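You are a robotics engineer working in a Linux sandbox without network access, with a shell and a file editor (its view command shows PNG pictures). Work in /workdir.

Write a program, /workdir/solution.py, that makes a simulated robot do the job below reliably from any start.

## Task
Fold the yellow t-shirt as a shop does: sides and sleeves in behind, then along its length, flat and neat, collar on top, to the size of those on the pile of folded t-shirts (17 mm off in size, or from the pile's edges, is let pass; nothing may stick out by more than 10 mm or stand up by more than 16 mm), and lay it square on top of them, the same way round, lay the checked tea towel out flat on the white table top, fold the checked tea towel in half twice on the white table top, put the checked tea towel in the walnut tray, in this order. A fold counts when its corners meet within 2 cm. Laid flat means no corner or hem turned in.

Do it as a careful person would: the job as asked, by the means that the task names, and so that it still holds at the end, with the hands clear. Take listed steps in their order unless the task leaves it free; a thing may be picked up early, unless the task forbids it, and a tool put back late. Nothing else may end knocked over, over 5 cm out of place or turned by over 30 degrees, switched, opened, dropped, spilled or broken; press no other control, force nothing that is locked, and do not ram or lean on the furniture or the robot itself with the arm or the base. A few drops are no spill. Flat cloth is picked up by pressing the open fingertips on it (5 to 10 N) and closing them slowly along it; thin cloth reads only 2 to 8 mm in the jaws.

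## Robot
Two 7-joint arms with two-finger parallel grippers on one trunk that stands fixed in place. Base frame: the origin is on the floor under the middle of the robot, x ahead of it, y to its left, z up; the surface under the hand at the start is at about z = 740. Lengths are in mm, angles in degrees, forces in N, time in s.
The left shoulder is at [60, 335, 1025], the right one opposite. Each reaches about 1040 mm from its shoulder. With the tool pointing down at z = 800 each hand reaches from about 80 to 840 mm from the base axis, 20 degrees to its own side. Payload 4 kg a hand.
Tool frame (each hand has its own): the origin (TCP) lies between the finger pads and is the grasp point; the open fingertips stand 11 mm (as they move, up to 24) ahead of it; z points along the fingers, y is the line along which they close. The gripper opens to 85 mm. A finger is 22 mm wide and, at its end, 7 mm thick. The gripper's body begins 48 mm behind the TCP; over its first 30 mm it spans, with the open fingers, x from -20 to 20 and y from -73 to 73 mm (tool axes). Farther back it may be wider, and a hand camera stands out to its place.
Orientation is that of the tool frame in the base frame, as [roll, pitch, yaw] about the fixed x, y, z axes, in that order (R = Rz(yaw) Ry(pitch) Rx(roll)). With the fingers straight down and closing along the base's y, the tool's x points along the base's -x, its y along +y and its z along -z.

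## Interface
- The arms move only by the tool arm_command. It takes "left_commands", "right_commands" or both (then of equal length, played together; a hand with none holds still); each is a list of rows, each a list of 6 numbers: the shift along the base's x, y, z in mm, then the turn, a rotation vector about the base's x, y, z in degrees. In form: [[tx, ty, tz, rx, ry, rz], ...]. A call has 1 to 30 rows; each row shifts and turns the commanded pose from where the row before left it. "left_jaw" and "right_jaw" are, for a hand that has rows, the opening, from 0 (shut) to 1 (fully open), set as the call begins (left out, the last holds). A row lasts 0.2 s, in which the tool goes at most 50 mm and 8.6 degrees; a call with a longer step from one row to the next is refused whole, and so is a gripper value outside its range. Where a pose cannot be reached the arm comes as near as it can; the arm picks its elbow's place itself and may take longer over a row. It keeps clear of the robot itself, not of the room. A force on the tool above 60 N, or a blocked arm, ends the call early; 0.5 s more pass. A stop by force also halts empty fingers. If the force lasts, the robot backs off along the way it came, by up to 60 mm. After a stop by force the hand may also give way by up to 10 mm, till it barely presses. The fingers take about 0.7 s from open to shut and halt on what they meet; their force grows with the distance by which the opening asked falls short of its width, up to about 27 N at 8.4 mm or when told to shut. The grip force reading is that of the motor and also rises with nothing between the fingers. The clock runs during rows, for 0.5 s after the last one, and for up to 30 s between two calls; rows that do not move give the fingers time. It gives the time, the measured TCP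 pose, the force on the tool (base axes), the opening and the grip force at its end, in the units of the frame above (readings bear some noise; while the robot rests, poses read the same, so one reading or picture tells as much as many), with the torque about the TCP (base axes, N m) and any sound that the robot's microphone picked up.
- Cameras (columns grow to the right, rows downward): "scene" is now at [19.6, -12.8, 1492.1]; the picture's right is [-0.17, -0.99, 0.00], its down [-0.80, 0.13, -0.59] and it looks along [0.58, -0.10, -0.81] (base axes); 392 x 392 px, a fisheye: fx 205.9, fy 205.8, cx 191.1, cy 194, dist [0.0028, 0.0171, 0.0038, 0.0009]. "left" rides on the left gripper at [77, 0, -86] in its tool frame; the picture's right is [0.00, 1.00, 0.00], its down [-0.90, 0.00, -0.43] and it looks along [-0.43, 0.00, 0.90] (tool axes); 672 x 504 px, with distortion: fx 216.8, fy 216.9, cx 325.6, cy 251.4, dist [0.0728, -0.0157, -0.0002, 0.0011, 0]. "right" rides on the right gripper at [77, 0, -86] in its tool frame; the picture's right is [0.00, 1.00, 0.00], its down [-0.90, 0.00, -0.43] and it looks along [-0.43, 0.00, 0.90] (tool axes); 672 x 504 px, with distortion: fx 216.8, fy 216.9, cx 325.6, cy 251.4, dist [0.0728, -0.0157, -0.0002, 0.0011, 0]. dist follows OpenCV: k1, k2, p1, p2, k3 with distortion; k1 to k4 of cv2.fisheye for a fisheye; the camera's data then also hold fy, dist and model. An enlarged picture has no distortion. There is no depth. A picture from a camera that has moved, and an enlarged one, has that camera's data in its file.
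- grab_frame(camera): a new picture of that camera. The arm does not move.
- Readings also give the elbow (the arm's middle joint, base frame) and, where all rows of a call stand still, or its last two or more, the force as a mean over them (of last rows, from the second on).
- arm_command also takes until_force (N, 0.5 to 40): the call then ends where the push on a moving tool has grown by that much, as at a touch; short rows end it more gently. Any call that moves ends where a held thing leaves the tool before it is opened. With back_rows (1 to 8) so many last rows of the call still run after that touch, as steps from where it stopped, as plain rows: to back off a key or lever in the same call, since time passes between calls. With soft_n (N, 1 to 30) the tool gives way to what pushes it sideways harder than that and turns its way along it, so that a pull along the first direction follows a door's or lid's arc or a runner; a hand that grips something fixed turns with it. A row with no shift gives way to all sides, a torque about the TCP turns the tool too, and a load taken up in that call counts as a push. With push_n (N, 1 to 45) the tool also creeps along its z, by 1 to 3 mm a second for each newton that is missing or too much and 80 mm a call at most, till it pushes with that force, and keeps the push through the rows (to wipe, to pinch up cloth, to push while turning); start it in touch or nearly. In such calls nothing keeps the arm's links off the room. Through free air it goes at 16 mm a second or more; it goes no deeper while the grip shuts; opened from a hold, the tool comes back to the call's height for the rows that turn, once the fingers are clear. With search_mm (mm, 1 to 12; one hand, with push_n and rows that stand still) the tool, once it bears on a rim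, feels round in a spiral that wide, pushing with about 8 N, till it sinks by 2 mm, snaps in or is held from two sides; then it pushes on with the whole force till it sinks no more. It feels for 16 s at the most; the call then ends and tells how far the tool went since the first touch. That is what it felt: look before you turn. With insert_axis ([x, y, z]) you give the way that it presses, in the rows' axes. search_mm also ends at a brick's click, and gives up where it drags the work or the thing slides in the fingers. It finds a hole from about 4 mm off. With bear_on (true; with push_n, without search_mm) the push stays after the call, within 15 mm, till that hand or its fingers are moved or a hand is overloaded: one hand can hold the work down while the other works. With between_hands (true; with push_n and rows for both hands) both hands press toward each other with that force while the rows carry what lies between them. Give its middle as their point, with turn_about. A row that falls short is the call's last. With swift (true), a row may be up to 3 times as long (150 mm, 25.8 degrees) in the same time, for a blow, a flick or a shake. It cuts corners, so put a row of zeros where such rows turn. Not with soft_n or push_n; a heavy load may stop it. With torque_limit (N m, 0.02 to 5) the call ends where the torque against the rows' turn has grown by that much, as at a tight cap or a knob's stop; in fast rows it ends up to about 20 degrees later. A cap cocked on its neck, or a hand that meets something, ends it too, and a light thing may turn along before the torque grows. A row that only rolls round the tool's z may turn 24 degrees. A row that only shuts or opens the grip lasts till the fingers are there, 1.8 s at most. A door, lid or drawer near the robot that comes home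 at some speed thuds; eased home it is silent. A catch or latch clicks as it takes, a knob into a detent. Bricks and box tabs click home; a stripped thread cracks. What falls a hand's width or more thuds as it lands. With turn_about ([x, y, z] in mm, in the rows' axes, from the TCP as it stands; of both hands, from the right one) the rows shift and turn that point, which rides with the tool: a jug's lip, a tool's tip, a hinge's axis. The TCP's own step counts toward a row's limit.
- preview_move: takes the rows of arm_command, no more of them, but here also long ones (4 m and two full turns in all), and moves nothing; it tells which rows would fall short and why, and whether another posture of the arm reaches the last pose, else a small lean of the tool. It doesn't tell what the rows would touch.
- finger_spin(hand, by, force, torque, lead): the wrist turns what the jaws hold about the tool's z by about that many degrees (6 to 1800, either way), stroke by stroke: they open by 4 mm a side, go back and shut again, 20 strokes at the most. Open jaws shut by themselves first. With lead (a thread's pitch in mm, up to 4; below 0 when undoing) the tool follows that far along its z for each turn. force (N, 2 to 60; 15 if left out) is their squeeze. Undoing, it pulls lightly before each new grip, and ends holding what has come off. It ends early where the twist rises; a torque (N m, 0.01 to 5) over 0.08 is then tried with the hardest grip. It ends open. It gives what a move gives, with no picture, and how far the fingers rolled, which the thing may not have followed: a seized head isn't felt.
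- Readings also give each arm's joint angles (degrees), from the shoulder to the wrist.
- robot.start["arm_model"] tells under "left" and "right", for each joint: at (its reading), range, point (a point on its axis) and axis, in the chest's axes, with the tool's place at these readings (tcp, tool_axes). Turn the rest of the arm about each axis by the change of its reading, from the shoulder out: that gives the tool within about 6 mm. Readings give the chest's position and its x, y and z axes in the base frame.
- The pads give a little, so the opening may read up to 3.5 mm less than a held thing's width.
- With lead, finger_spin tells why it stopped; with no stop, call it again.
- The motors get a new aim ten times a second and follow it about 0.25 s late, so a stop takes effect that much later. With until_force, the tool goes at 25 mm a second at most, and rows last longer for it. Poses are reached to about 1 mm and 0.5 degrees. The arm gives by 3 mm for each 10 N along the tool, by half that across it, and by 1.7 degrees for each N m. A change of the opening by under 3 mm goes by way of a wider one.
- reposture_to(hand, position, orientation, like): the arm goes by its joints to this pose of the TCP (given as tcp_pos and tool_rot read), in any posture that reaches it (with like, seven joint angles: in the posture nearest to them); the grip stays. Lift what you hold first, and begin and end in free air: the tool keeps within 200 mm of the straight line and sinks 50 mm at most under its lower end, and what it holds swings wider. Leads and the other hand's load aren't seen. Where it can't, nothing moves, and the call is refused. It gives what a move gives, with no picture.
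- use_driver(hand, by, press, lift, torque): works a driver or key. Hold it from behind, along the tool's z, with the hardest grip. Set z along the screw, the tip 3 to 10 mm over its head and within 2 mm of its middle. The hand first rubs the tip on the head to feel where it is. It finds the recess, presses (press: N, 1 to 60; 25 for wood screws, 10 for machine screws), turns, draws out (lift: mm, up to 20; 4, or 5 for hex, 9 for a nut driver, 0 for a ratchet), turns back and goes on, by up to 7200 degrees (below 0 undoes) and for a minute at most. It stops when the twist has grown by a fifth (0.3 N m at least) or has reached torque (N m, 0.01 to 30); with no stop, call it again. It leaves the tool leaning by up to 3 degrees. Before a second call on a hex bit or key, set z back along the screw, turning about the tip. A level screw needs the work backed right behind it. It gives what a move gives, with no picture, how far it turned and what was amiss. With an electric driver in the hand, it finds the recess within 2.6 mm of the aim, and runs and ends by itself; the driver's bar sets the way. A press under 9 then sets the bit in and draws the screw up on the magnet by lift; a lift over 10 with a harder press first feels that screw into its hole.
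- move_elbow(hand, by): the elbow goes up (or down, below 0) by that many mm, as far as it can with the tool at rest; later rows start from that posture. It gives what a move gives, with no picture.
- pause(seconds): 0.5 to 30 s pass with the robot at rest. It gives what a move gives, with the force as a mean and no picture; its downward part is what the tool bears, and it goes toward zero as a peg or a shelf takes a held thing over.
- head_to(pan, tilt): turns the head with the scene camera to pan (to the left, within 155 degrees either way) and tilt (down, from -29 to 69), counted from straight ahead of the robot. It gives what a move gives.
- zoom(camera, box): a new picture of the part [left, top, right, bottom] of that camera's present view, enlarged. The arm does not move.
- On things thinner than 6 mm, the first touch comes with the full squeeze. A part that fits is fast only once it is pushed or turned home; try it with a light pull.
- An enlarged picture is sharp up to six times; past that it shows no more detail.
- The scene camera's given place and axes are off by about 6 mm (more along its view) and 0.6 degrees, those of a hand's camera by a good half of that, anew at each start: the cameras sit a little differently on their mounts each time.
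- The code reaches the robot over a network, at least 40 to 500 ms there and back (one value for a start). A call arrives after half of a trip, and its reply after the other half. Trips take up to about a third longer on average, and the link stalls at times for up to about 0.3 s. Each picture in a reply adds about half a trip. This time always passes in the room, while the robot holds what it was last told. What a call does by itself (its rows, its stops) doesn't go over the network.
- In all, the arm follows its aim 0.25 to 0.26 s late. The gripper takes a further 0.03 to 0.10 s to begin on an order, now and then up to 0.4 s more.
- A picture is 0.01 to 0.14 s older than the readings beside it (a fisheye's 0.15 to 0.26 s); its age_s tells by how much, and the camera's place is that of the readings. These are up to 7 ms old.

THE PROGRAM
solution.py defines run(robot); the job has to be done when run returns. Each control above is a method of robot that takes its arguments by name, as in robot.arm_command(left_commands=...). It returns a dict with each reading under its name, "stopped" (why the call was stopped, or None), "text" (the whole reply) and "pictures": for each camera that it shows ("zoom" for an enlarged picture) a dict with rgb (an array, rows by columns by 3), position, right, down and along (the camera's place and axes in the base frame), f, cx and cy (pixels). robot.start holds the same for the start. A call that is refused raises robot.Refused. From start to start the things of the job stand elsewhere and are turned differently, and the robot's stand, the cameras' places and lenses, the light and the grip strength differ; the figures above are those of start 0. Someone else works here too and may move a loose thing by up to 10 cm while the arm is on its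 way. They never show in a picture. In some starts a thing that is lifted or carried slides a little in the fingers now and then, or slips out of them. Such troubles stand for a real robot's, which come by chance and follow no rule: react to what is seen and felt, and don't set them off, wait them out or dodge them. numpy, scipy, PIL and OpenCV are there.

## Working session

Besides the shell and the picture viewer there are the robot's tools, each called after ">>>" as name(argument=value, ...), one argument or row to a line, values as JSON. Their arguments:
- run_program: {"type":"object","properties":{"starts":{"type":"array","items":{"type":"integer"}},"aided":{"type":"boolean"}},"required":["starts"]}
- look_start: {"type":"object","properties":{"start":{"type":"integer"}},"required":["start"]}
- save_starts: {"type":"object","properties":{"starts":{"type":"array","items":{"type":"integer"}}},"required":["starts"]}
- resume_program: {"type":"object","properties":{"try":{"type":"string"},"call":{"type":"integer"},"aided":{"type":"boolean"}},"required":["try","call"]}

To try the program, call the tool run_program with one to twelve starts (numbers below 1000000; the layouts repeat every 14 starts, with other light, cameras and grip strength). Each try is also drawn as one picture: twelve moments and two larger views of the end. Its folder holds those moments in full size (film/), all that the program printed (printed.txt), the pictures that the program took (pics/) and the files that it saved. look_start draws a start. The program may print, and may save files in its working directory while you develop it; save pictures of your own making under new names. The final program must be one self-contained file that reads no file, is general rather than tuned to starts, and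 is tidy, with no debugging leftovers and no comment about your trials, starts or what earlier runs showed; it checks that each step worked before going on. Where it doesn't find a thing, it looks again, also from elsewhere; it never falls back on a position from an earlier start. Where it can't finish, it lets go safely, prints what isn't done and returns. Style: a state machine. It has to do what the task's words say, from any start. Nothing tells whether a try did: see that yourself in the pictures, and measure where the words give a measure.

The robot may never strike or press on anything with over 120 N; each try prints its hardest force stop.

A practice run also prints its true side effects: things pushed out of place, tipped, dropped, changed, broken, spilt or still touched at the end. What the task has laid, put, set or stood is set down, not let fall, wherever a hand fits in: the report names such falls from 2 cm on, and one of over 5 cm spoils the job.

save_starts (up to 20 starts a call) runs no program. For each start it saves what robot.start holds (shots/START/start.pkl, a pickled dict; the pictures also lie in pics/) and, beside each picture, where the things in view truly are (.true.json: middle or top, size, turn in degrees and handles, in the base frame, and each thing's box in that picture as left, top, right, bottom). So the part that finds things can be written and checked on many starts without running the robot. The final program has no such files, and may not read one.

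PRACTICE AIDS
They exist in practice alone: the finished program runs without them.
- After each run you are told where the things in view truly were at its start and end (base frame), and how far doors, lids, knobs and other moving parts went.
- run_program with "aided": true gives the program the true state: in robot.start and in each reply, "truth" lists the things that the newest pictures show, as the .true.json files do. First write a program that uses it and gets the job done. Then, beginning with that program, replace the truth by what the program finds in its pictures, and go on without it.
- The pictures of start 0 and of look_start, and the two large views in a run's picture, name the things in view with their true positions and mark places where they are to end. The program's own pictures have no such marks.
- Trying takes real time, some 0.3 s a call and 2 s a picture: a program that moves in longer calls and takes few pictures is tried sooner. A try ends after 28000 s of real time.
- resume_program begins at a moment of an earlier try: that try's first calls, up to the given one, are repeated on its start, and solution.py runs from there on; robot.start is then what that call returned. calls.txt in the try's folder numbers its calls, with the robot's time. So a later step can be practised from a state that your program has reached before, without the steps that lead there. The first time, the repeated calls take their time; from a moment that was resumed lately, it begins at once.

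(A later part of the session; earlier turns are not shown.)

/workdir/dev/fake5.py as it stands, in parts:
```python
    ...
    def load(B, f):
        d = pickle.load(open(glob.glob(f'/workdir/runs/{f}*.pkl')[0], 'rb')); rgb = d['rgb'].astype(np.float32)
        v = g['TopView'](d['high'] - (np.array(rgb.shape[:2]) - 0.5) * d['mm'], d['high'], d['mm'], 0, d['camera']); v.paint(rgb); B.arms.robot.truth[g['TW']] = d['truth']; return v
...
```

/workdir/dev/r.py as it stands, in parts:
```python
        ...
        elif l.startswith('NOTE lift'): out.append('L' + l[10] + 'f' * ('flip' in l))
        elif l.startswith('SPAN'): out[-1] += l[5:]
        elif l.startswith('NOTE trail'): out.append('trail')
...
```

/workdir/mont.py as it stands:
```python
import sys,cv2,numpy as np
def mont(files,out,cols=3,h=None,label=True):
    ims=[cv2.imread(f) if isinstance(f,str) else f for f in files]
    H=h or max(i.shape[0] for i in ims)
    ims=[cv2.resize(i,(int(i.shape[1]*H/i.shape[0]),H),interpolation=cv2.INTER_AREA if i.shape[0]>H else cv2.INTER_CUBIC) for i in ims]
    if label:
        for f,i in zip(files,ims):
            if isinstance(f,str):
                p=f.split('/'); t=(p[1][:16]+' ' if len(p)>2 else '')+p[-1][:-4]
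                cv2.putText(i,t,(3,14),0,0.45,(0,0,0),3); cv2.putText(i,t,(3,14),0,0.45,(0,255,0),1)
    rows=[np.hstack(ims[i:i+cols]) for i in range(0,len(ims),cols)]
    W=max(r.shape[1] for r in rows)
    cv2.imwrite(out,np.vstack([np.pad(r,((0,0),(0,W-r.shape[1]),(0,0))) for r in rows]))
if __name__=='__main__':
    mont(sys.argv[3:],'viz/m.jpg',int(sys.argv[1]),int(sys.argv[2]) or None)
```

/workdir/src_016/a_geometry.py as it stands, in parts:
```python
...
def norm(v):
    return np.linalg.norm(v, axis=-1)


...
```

```bash
cd /workdir; sed -i "s/elif l.startswith('SPAN'): out/elif l.startswith('SPAN') and out: out/" dev/r.py; python3 dev/r.py runs/019_* | cut -c1-700; cat dev/harness.py dev/fake5.py dev/fake4.py build.sh; nproc
```

```text
start140 FAULT packet p14:41 LF377 p15:67 LT223 p16:98(16) S0 S2 p17:97(-2) S0 p18:98(2) HALVE@262/2391 
    edge_to p20 0.52 top 11 [-3,3,2] [4,-1,2] x [361,365] z [3,3,1,1] ex[4,-1] beyond [-40,-39] 
    edge_to p21 0.5 top 7 [-2,3,2] [0,-1,6] x [331,331] z [3,-16,-22,1] ex[3,-1] beyond [0,-15] 
    edge_to p22 0.48 top 8 [-2,2,2] [-3,-1,7] x [337,340] z [3,-22,-29,1] ex[-4,-1] FAULT towel fold 
    unload_ p23 0.48 top 8 [-2,2,2] [-3,-1,7] x [337,340] z [3,-22,-29,1] p24:48 LT215 p25:51 LT237 p26:52 LT248 p27:69 LT236 p28:99(20) S0 S2 p29:99(6) HALVE@392/3241 !no way to reach that
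start141 FAULT packet p14:37 LF428 p15:55 LT296 p16:61 LT211 p17:87 LT383 p18:96(-5) S0 S2 p19:95(20) SQ p20:97(2) S2 S3 p21:96(22) SQ p22:97(7) LT245 p23:97(4) S0 S2 p24:97(3) S0 S2 p25:97(0) LT371 p26:99(0) S0 S2 p27:98(-1) HALVE@413/3308 !no way to reach that
start142 FAULT packet p14:25 trail p15:38 LF506 p16:51 LT223 p17:96(37) S0 S2 p18:97(15) SQ p19:98(11) S0 S3 p20:99(16) SQ p21:98(12) LT221 p22:90(29) LT239 p23:96(-3) S0 S2 p24:97(-10) S0 p25:97(-15) SQ p26:97(-5) HALVE@376/3020 !no way to reach that
start143 !no way to reach that FAULT packet p15:26 trail p16:35 LF387 p17:54 LT376 p18:97(0) S0 S2 p19:97(0) HALVE@275/2488 !no way to reach that
start144 p14:29 LT LT267 p15:70 LT210 p16:84 LT369 p17:96(-5) S0 S2 p18:98(0) HALVE@266/2208 !no way to reach that
start145 FAULT packet p14:23 LF LF trail p15:31 LT330 p16:37 LT388 p17:97(7) S0 S2 p18:98(4) HALVE@251/2302 
    edge_to p20 0.51 top 17 [8,29,2] [-6,0,1] x [360,366] z [3,2,1,1] ex[7,0] beyond [-36,-34] 
    edge_to p21 0.51 top 17 [6,30,2] [-6,0,0] x [325,331] z [3,-7,-7,1] ex[6,0] beyond [-13,-16] 
    edge_to p22 0.48 top 17 [6,29,2] [-5,0,-2] x [331,336] z [3,-29,-27,1] ex[3,0] FAULT towel fold 
    unload_ p23 0.48 top 17 [6,29,2] [-5,0,-2] x [331,336] z [3,-29,-27,1] p24:48 LT226 p25:49 LTf239 p26:48 LT148 p27:49 trail p28:36 LF455 p29:54 LT488 p30:58 LT227 p31:98(14) S0 S2 p32:97(1) S3 p33:95(26) SQ p34:96(14) LT LT380 p35:97(16) S0 S2 p36:98(12) HALVE@488/3801 
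    edge_to p38 0.51 top 17 [19,26,6] [4,2,0] x [359,363] z [7,3,3,1] ex[3,1] beyond [-39,-37] 
    edge_to p39 0.5 top 12 [16,20,2] [-2,4,8] x [330,332] z [3,-15,-23,1] ex[4,-1] beyond [-11,-13] 
    edge_to p40 0.48 top 12 [16,20,2] [-7,4,7] x [327,334] z [3,-26,-33,1] ex[-2,-1] FAULT towel fold 
    unload_ p41 0.48 top 12 [16,20,2] [-7,4,7] x [327,334] z [3,-26,-33,1] p42:48 LT225 p43:50 LT154 p44:51 LT242
start146 FAULT packet p14:37 LF362 p15:57 LF494 p16:56 LT219 p17:80 LT !the right hand is empty p18:79 LT LT355 p19:94(-49) LT236 p20:96(11) S0 S2 p21:97(6) HALVE@353/3225 !no way to reach that
start147 FAULT packet p14:21 trail p15:32 LF423 p16:58 LT223 p17:97(19) S0 S2 p18:96(4) S0 S1 p19:96(12) LT LT384 p20:95(11) S0 S2 p21:98(11) HALVE@310/2728 !no way to reach that
start149 FAULT packet p14:37 LF507 p15:55 LT235 p16:70 LT353 p17:96(17) S0 S2 p18:99(0) S2 S3 p19:98(4) LT376 p20:100(-7) S0 S2 p21:100(-7) HALVE@311/2426 !no way to reach that
start150 !no way to reach that !no way to reach that !no way to reach that !no way to reach that !no way to reach that !no way to reach that
start151 !no way to reach that !no way to reach that !no way to reach that !no way to reach that FAULT packet p18:32 LT LT LF LF LF LF trail p19:38 LF449 p20:48 LT LT224 p21:68 LT358 p22:95(58) S0 S2 p23:85 LT LT243 p24:97(32) S0 S2 p25:94(37) SQ p26:95(27) SQ p27:96(27) S2 S3 p28:96(45) LT !the right hand is empty p29:95(34) S0 S2 p30:97(32) SQ p31:97(27) SQ p32:96(28) S2 S3 p33:95(22) LT366 p34:91(13) S0 S2 p35:94(-2) S0 S2 S3 p36:95(25) SQ p37:95(9) LT232 p38:95(24) LT !the right hand is empty p39:93(25) LT375
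start153 FAULT packet p14:20 trail p15:37 LF526 p16:57 LT534 p17:30 LFf353 p18:91(112) LT376 p19:89(1) LT377 p20:89(43) S0 S2 p21:90(0) LT371 p22:90(19) LT243 p23:87(-103) LT201 p24:86(-20) LT351 p25:89(13) LT369 p26:88(-5) LT240 p27:95(-17) S0 S2 p28:94(16) S0 S2 S3 p29:96(38) SQ p30:97(26) LT378 p31:93(48) LT347 p32:95(65) LT215 p33:87 trail p34:37 LF504 p35:57 LT208 p36:89(59) LT351 p37:91(54) LTf362 p38:77 LT !slip
# ---- development harness
import time, pickle, json, traceback
SH, TW = 'yellow t-shirt', 'checked tea towel'
LOG = open('log.txt', 'a')
def log(*a):
    print(*a, file=LOG, flush=True)
def rnd(v, n=0):
    v = np.round(np.asarray(v, float), n)
    return (v.astype(int) if n == 0 else v).tolist()
class Spy:
    def __init__(s, robot):
        s._r = robot; s.start = robot.start; s.Refused = robot.Refused; s.truth = {}; s.n = 0; s.t0 = time.time()
        s._t(robot.start)
    def _t(s, r):
        for t in r.get('truth') or []: s.truth[t['name']] = t
    def show(s, name):
        t = s.truth.get(name)
        if t: log('   T', name[:6], {k: rnd(t[k], 2 if k == 'lies_open' else 0) for k in ('own_corners', 'neck', 'lies_open', 'top_z', 'corners', 'centre', 'yaw') if k in t})
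    def __getattr__(s, name):
        f = getattr(s._r, name)
        def g(**k):
            t = time.time()
            try: r = f(**k)
            except s.Refused as e:
                log('REFUSED', name, e); raise
            s.n += 1; s._t(r)
            msg = '%d %s real %.1f (%.0f)' % (s.n, name, time.time() - t, time.time() - s.t0)
            if 'left_tcp_pos' in r:
                n = max([len(v) for a, v in k.items() if a.endswith('commands')] + [0])
                msg += ' sim %.1f rows %d %s %s' % (r['time_s'], n, {a: (round(v, 2) if isinstance(v, float) else v) for a, v in k.items() if not isinstance(v, list)} or '', r['stopped'] or '')
                for h in HANDS:
                    if h + '_commands' in k or k.get('hand') == h:
                        msg += '\n      %s %s F%s w%.1f g%.0f q%s' % (h[0], rnd(r[h + '_tcp_pos'], 1), rnd(r.get(h + '_mean force', r[h + '_contact_force']), 1), r[h + '_gripper_width'], r[h + '_finger_force'], rnd(r[h + '_joint angles']))
                for l in r['text'].split('\n'):
                    if not l.startswith(('left_', 'right_', 'time_s', 'chest', 'head', 'left joints', 'right joints', 'stopped')): msg += '\n     !! ' + l
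            elif name == 'preview_move': msg += ' ' + r['text']
            for c, p in r['pictures'].items():
                cv2.imwrite('c%03d_%s.png' % (s.n, k.get('camera', c)), p['rgb'][:, :, ::-1])
                json.dump({a: (np.asarray(v).tolist()) for a, v in p.items() if a != 'rgb'}, open('c%03d_%s.json' % (s.n, k.get('camera', c)), 'w'))
            log(msg)
            return r
        return g
SHIRT_XY = [(770,341),(789,308),(799,521),(796,297),(786,136),(809,328),(794,323),(778,440),(787,250),(785,367),(787,184),(773,509),(780,293),(793,504)]
def start_number():
    import os, re
    return int(re.search(r'start(\d+)', os.getcwd()).group(1))
# dry run of towel experiments with recorded views
import sys, os, cv2, time, glob, pickle, numpy as np
sys.path.insert(0, '/workdir/dev'); from fake import Fake; from fake4 import YC, PILE, TRAY
def go(n):
    d = f'/tmp/fake_start{n}'; os.system(f'rm -rf {d}; mkdir {d}'); os.chdir(d)
    g = {'__name__': 'sol'}; exec(compile(open('/workdir/solution.py').read(), '/workdir/solution.py', 'exec'), g)
    Box = g['Box']; D = g['DevBench']; D.held = D.top = D.calibrate = D.dump = lambda *a: None; L = n % 14; p = PILE[L]
    W = dict(pile=Box(p[:2], p[2] + 90, (223, 182)), tray=Box((850, -300), 90, (270, 194)), i=-1); out = []
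    def overview(B): B.arms.withdraw(); B.table = Box((697, YC[L]), 0, (690, 1190)); B.cloth_borders = {}; return 1
    D.overview = overview; g['find_pile'] = lambda *a: W['pile']; g['find_tray'] = lambda *a: W['tray']
    def load(B, f):
        d = pickle.load(open(glob.glob(f'/workdir/runs/{f}*.pkl')[0], 'rb')); rgb = d['rgb'].astype(np.float32)
        v = g['TopView'](d['high'] - (np.array(rgb.shape[:2]) - 0.5) * d['mm'], d['high'], d['mm'], 0, d['camera']); v.paint(rgb); B.arms.robot.truth[g['TW']] = d['truth']; return v
    D.close_view = lambda B, *a: load(B, '015_start67/v17')
    def look(B, name):
        B.arms.withdraw(); W['i'] += 1
        if B.state == 'edge_towel': W['e'] = W.get('e', -1) + 1; v = load(B, ['016_start111/v09', '017_start67/v05', '017_start67/v06'][min(2, W['e'])])
        else: v = load(B, ['016_start128/v04', '016_start128/v05', '016_start100/v05', '011_start67/v05', '011_start67/v07'][min(4, W['i'])])
        return v, g['towel_mask'](v, B.table)
    D.look = look
    def slide(B, goals): W['tray'] = Box(goals[0][:2], goals[0][2], B.tray.size)
    D.slide_tray = slide; fw = g['Arms'].first_workable
    def first(s, plans): out.append('%.0f' % min([c for c, _ in plans] or [-1])); return fw(s, plans)
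    g['Arms'].first_workable = first
    f = Fake(n); g['run'](f); print(n, 'sim %.0f' % f.t, ' '.join(out[:30])); os.system('grep -A22 Traceback log.txt | tail -3; grep -E "^(STATE|NOTE|SETB|FAULT)" log.txt | sed "s/ call.*//; s/STATE//" | head -30 | tr "\\n" " "')
for n in map(int, sys.argv[1:]): go(n)
# scripted dry run of the state machine: checks planning per layout
import sys, os, cv2, time, numpy as np
sys.path.insert(0, '/workdir/dev'); from fake import Fake
YC = {0:-40,1:-40,2:110,3:-90,4:-190,5:-40,6:-90,7:10,8:-90,9:-40,10:-190,11:110,12:-90,13:110}
PILE = {0:(603,-457,28),1:(478,-412,4),2:(585,-280,14),3:(492,-458,4),4:(535,-590,15),5:(581,-371,-2),6:(523,-525,-13),7:(511,-268,-2),8:(495,-508,2),9:(579,-348,13),10:(557,-553,22),11:(475,-215,2),12:(488,-487,3),13:(573,-301,3)}
TRAY = {0:(645,-80,111),1:(787,-297,177),2:(691,42,20),3:(767,-448,2),4:(726,-250,28),5:(579,-39,111),6:(736,-183,23),7:(787,-357,76),8:(760,-307,77),9:(683,-14,107),10:(556,-193,8),11:(738,-218,90),12:(754,-424,80),13:(649,109,145)}
def synth(g, pts):
    v = g['TopView'](pts.min(0) - 40, pts.max(0) + 40, 1.0, 0, np.array([20, 0, 750.])); m = v.filled(pts)
    rgb = np.ones(v.shape + (3,), np.float32); rgb[m] *= 1.2
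    c = np.linalg.norm(v.points - pts.mean(0), axis=-1) < 15; rgb[c] = (1.2, .2, .2); v.paint(rgb); return v, m
def go(n, verbose):
    d = f'/tmp/fake_start{n}'; os.system(f'rm -rf {d}; mkdir {d}'); os.chdir(d)
    g = {'__name__': 'sol'}; exec(compile(open('/workdir/solution.py').read(), '/workdir/solution.py', 'exec'), g)
    Box, Fr = g['Box'], g['Frame']; D = g['DevBench']; D.held = D.hung = D.top = D.calibrate = D.dump = D.close_view = lambda *a: None; L = n % 14; p = PILE[L]
    W = dict(pile=Box(p[:2], p[2] + 90, (223, 182)), tray=Box(TRAY[L][:2], TRAY[L][2], (270, 194)), heap=np.array([500., YC[L] + 360]), sheap=np.array([790., YC[L] + 370]), n={})
    out = []
    def overview(B):
        B.arms.withdraw(); B.table = Box((699, YC[L]), 0, (690, 1190)); B.cloth_borders = {}
        if 'towelpts' in W: B.cloth_borders['towel'] = g['resample'](W['towelpts'], 12)
        else: B.cloth_borders['towel'] = W['heap'] + 105 * g['ray'](np.arange(0, 360, 15))
        if B.state in ('survey', 'park_tray'): B.cloth_borders['shirt'] = W['sheap'] + 110 * g['ray'](np.arange(0, 360, 15))
        return 1
    D.overview = overview; g['find_pile'] = lambda *a: W['pile']; g['find_tray'] = lambda *a: W['tray']; g['Arms'].feel_height = lambda *a: 40
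    half = np.array([(-5,151),(262,157),(250,198),(342,243),(395,130),(428,62),(438,50),(421,0)], float); T = np.vstack([half, half[-2::-1] * [1, -1]])
    def look(B, name):
        B.arms.withdraw(); y0 = B.zone.origin[1]; s = B.state; i = W['n'][s] = W['n'].get(s, -1) + 1; J = W['job']
        if s == 'spread_shirt': pts = [np.array([[600, y0 + 100], [700, y0 - 110], [800, y0 + 100.]]), Fr((950, y0), 180).world(np.clip(T, [120, -300], 500)), Fr((812, y0), 180).world(T)][min(i, 2)]
        elif s == 'fold_second_side': W['F'] = J.shirt_frame; pts = W['F'].world(np.clip(T, [-9, -300], [500, 90]))
        elif s == 'fetch_pile': pts = W['F'].world(np.clip(T, [-9, -90], [500, 90]))
        elif name == 'shirt': pts = (W['pile'].corners() - [20, 0]) * 750 / 698 + [20, 0]
        elif s == 'spread_towel': raise g['Stop']('ok')
        elif s == 'x': pts = [W['heap'] + 100 * g['ray'](np.arange(0, 360, 72)), np.array([[580, y0 + 280], [520, y0], [580, y0 - 190], [640, y0.item()]]), Box((590, y0) if n % 2 else (660, y0), 90 * (n % 2), (436, 294)).corners()][min(i, 2)]
        elif s == 'quarter_towel': pts = Box(J.fold_edge.world([-100, 0]), J.fold_edge.angle, (218, 294)).corners()
        else: pts = W['towelpts'] = Box(J.fold_edge.world([-65, 0]), J.fold_edge.angle, (147, 218)).corners()
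        return synth(g, pts)
    D.look = look
    def intray(J): W['towelpts'] = W['tray'].corners(-30); return True
    g['Job'].towel_in_tray = intray
    init = g['Job'].__init__
    def ini(J, r): init(J, r); W['job'] = J
    g['Job'].__init__ = ini
    B0 = D.__mro__[1]; pp, sh, tg = B0.push_pile, B0.shift_heap, B0.tray_grips
    def push(B, goal): pp(B, goal); W['pile'] = Box(goal.origin, goal.angle, B.pile.size); out.append('pile->%s' % g['rnd'](np.r_[goal.origin, goal.angle]))
    def shift(B, a, b): sh(B, a, b); W['heap'] = b + [12, 0]; out.append('heap->%s' % g['rnd'](b))
    def grips(B, route): W['route'] = route; return tg(B, route)
    st = B0.slide_tray
    def slide(B, goals): st(B, goals); r = W['route']; W['tray'] = Box(r[-1, :2], r[-1, 2], B.tray.size); out.append('tray->%s/%d' % (g['rnd'](r[-1]), len(r)))
    D.push_pile, D.shift_heap, D.tray_grips, D.slide_tray = push, shift, grips, slide
    fw = g['Arms'].first_workable
    def first(s, plans):
        plan = fw(s, plans); out.append('%s:%.0f' % (W['job'].bench.state[5:8], min(c for c, _ in plans)))
        if verbose: print(out[-1], {h[0]: [g['rnd'](t[0]), g['rnd'](s.within_reach(h, t[-1]))] for h, t in plan.items()})
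        return plan
    g['Arms'].first_workable = first
    f = Fake(n); t = time.process_time(); g['run'](f); print(n, 'y0', W['job'].bench.zone.origin[1], 'sim %.0f cpu %.0f' % (f.t, time.process_time() - t), ' '.join(out)); os.system('grep FAULT log.txt')
if __name__ == '__main__':
    for n in map(int, sys.argv[1:]): go(n, len(sys.argv) == 2)
#!/bin/bash
cd /workdir
if [ "$1" = final ]; then cat src/*.py > solution.py; else cat src/*.py dev/harness.py "$@" > solution.py; fi
python3 -c "import solution" && wc -l solution.py; date
2
```

```bash
cd /workdir; ls runs/019_start145/*.jpg | sed -n 17,24p; python3 mont.py 5 380 runs/019_start140/v1[89]*.jpg runs/019_start140/v2[012]*.jpg runs/019_start145/v1[89]*.jpg runs/019_start145/v2[012]*.jpg runs/019_start145/v3[6789]*.jpg runs/019_start145/v40*.jpg
```

```text
runs/019_start145/v17_spread_towel_towel.jpg
runs/019_start145/v18_spread_towel_towel.jpg
runs/019_start145/v19_halve_towel_held.jpg
runs/019_start145/v20_edge_towel_towel.jpg
runs/019_start145/v21_edge_towel_towel.jpg
runs/019_start145/v22_edge_towel_towel.jpg
runs/019_start145/v23_unload_tray_towel.jpg
runs/019_start145/v24_spread_towel_towel.jpg
```

View /workdir/viz/m.jpg

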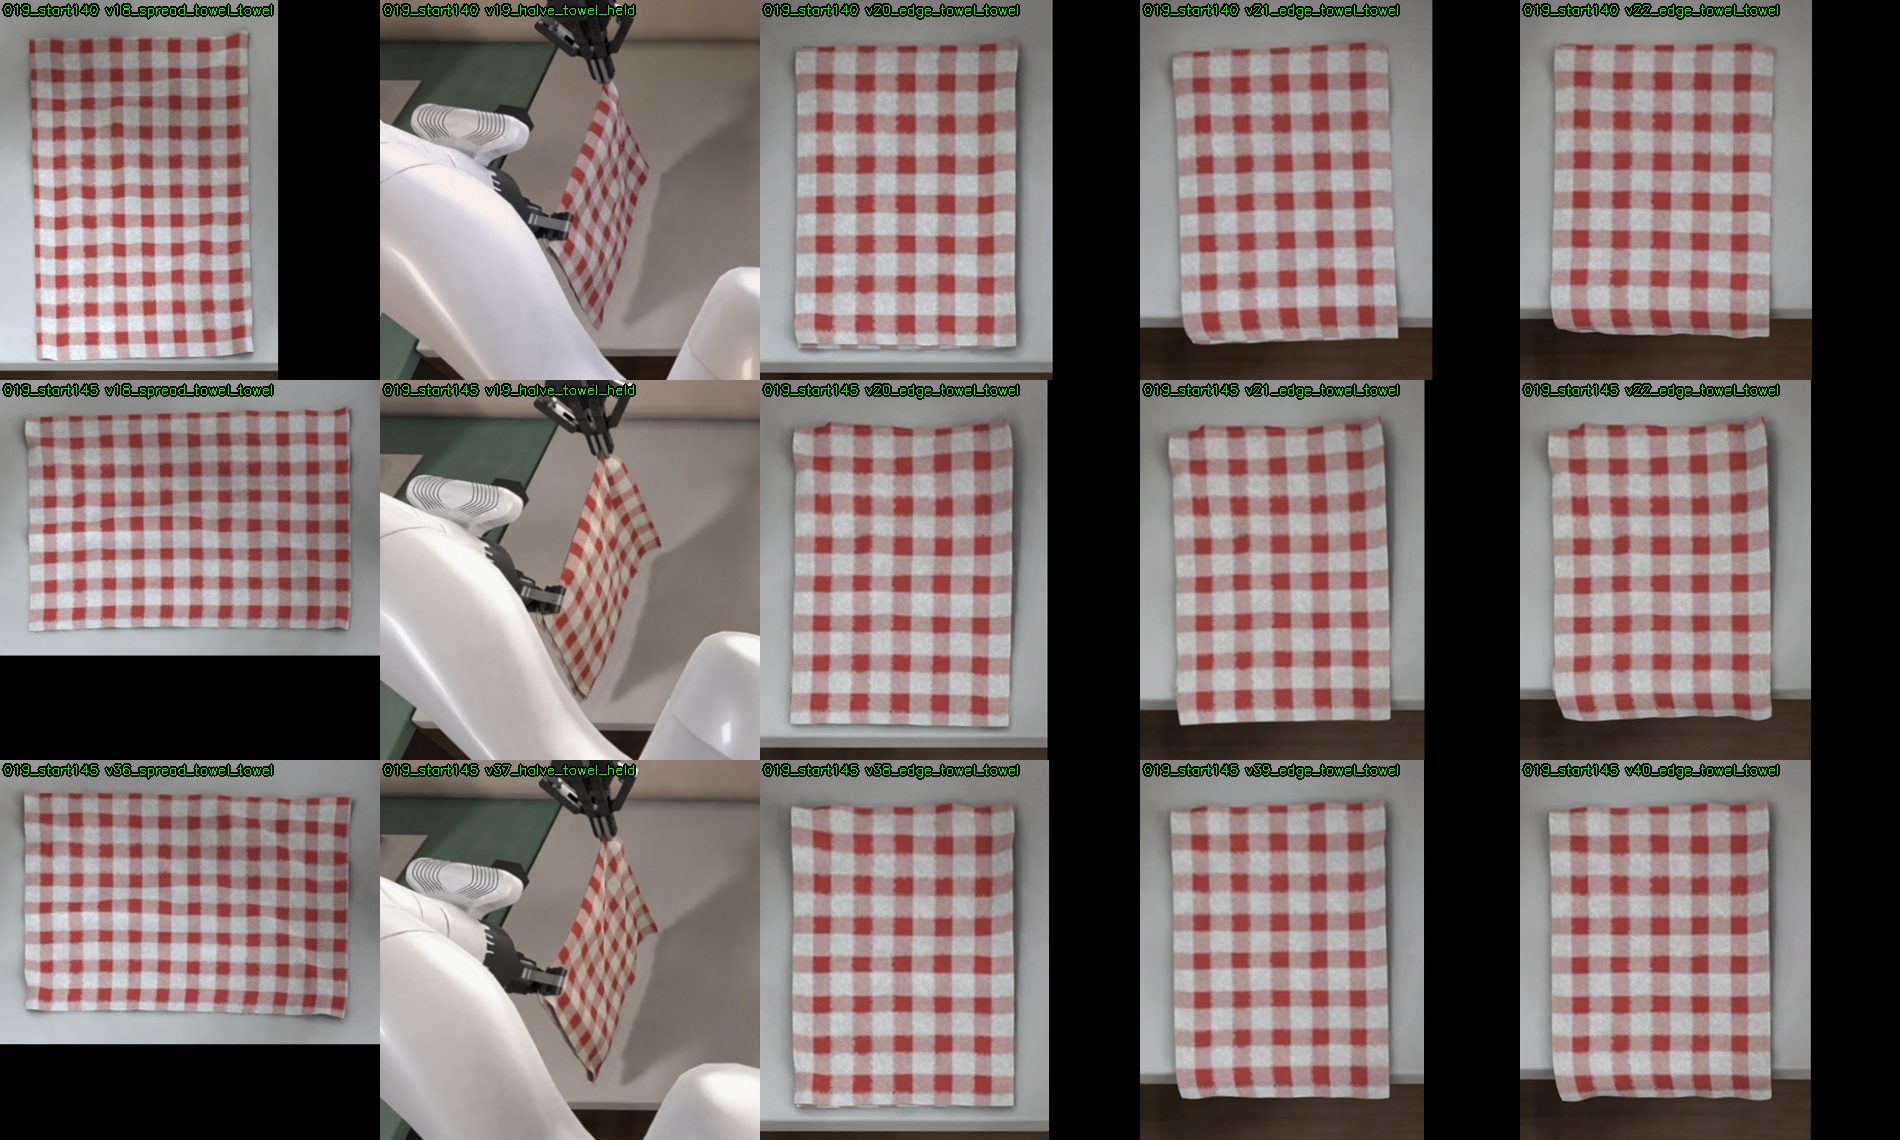

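```bash
cd /workdir; python3 mont.py 7 270 runs/019_start153/v1[5-9]*.jpg runs/019_start153/v[23]*.jpg; cp viz/m.jpg viz/m2.jpg; python3 mont.py 7 270 runs/019_start151/v1[89]*.jpg runs/019_start151/v[23]*.jpg
```

```text
(no output)
```

View /workdir/viz/m2.jpg

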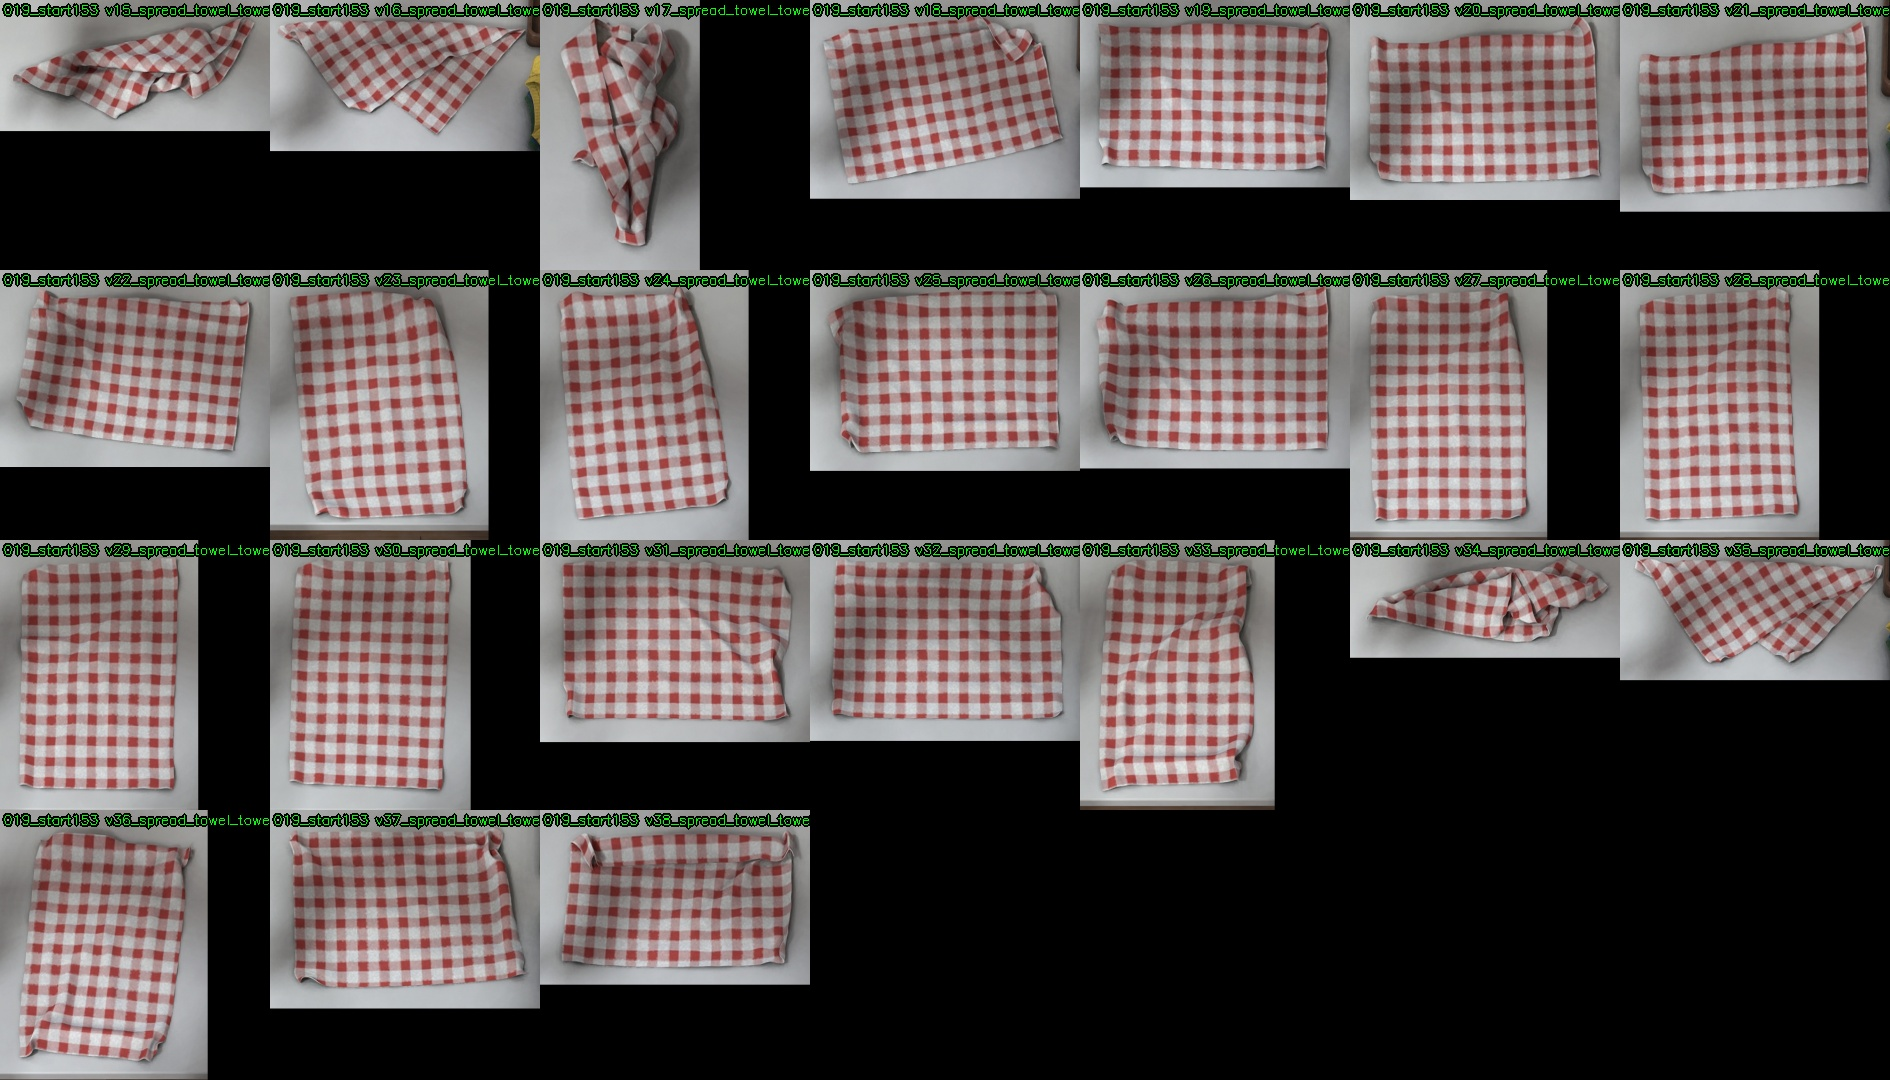

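View /workdir/viz/m.jpg

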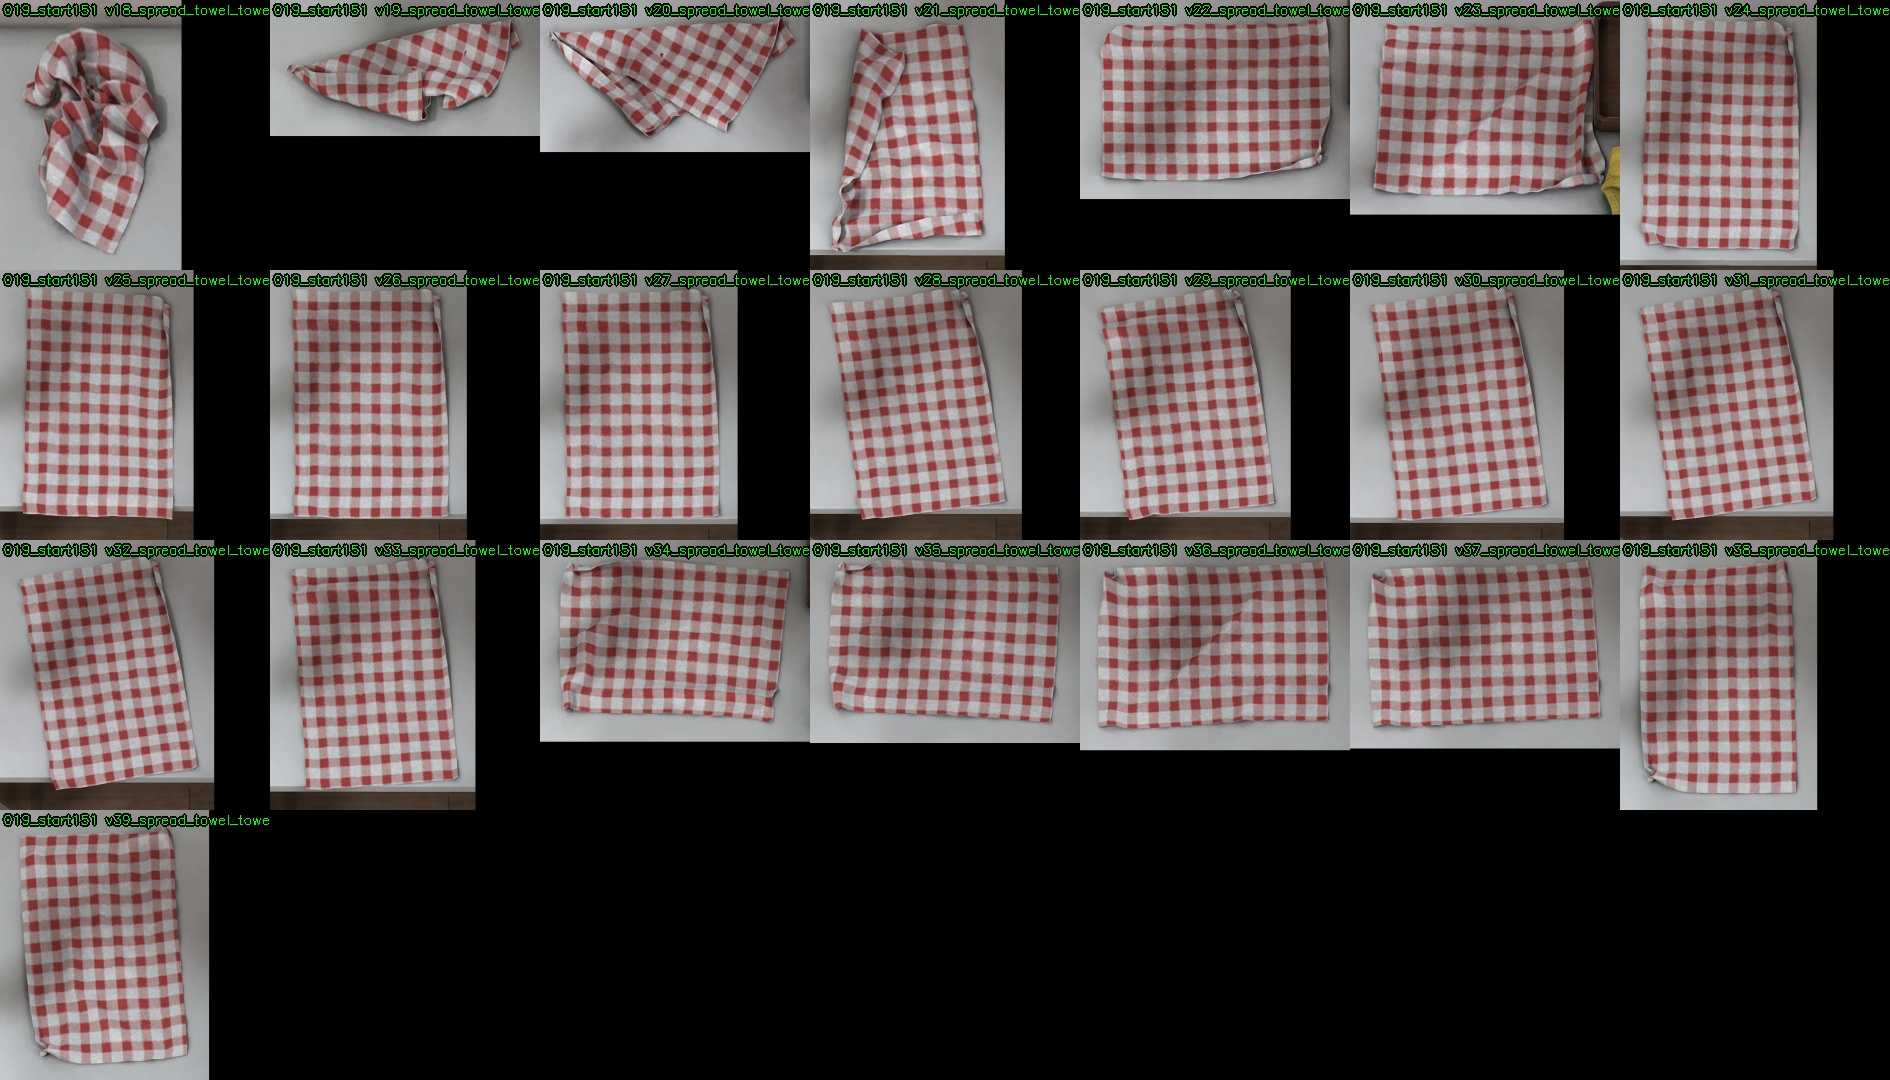

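```bash
cd /workdir; cat > dev/cz.py <<'E'
# corner zooms: cz.py run/vNN ...  (worst corner of each)
import sys, glob, pickle, numpy as np, cv2
tiles = []
for a in sys.argv[1:]:
    a, _, k = a.partition(':')
    f = glob.glob(f'/workdir/runs/{a}*.pkl')[0]; d = pickle.load(open(f, 'rb'))
    im = np.clip(d['rgb'].astype(np.float32)[:, :, ::-1] * 170, 0, 255).astype(np.uint8)
    c = np.array(d['truth']['own_corners']); cam = d['camera']
    s = cam[:2] + (c[:, :2] - cam[:2]) * (cam[2] / (cam[2] - (c[:, 2] - 740)))[:, None]
    px = ((d['high'] - s) / d['mm'])[:, ::-1]
    sides = np.linalg.norm(c - np.roll(c, -1, 0), axis=1) - [294, 436, 294, 436]
    i = int(k) if k else int(np.argmin(sides + np.roll(sides, 1)))
    ctr = px[i] + 35 * (px.mean(0) - px[i]) / np.linalg.norm(px.mean(0) - px[i])
    M = np.array([[2.2, 0, 187 - 2.2 * ctr[0]], [0, 2.2, 187 - 2.2 * ctr[1]]])
    t = cv2.warpAffine(im, M, (375, 375), flags=cv2.INTER_CUBIC)
    cv2.circle(t, tuple((M @ np.r_[px[i], 1]).astype(int).tolist()), 4, (255, 0, 0), 1)
    cv2.putText(t, f'{a[9:]} c{i} z{c[i,2]-740:.0f} {np.round(sides).astype(int).tolist()}', (2, 12), 0, 0.42, (0, 255, 0), 1); tiles.append(t)
while len(tiles) % 5: tiles.append(tiles[0] * 0)
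cv2.imwrite('/workdir/viz/m.jpg', np.vstack([np.hstack(tiles[i:i + 5]) for i in range(0, len(tiles), 5)]))
E
python3 dev/cz.py 019_start151/v{21,22,24,27,31,34,35,37,38,39} 019_start153/v{18,19,21,22,24,25,26,28,30,32}
```

```text
(no output)
```

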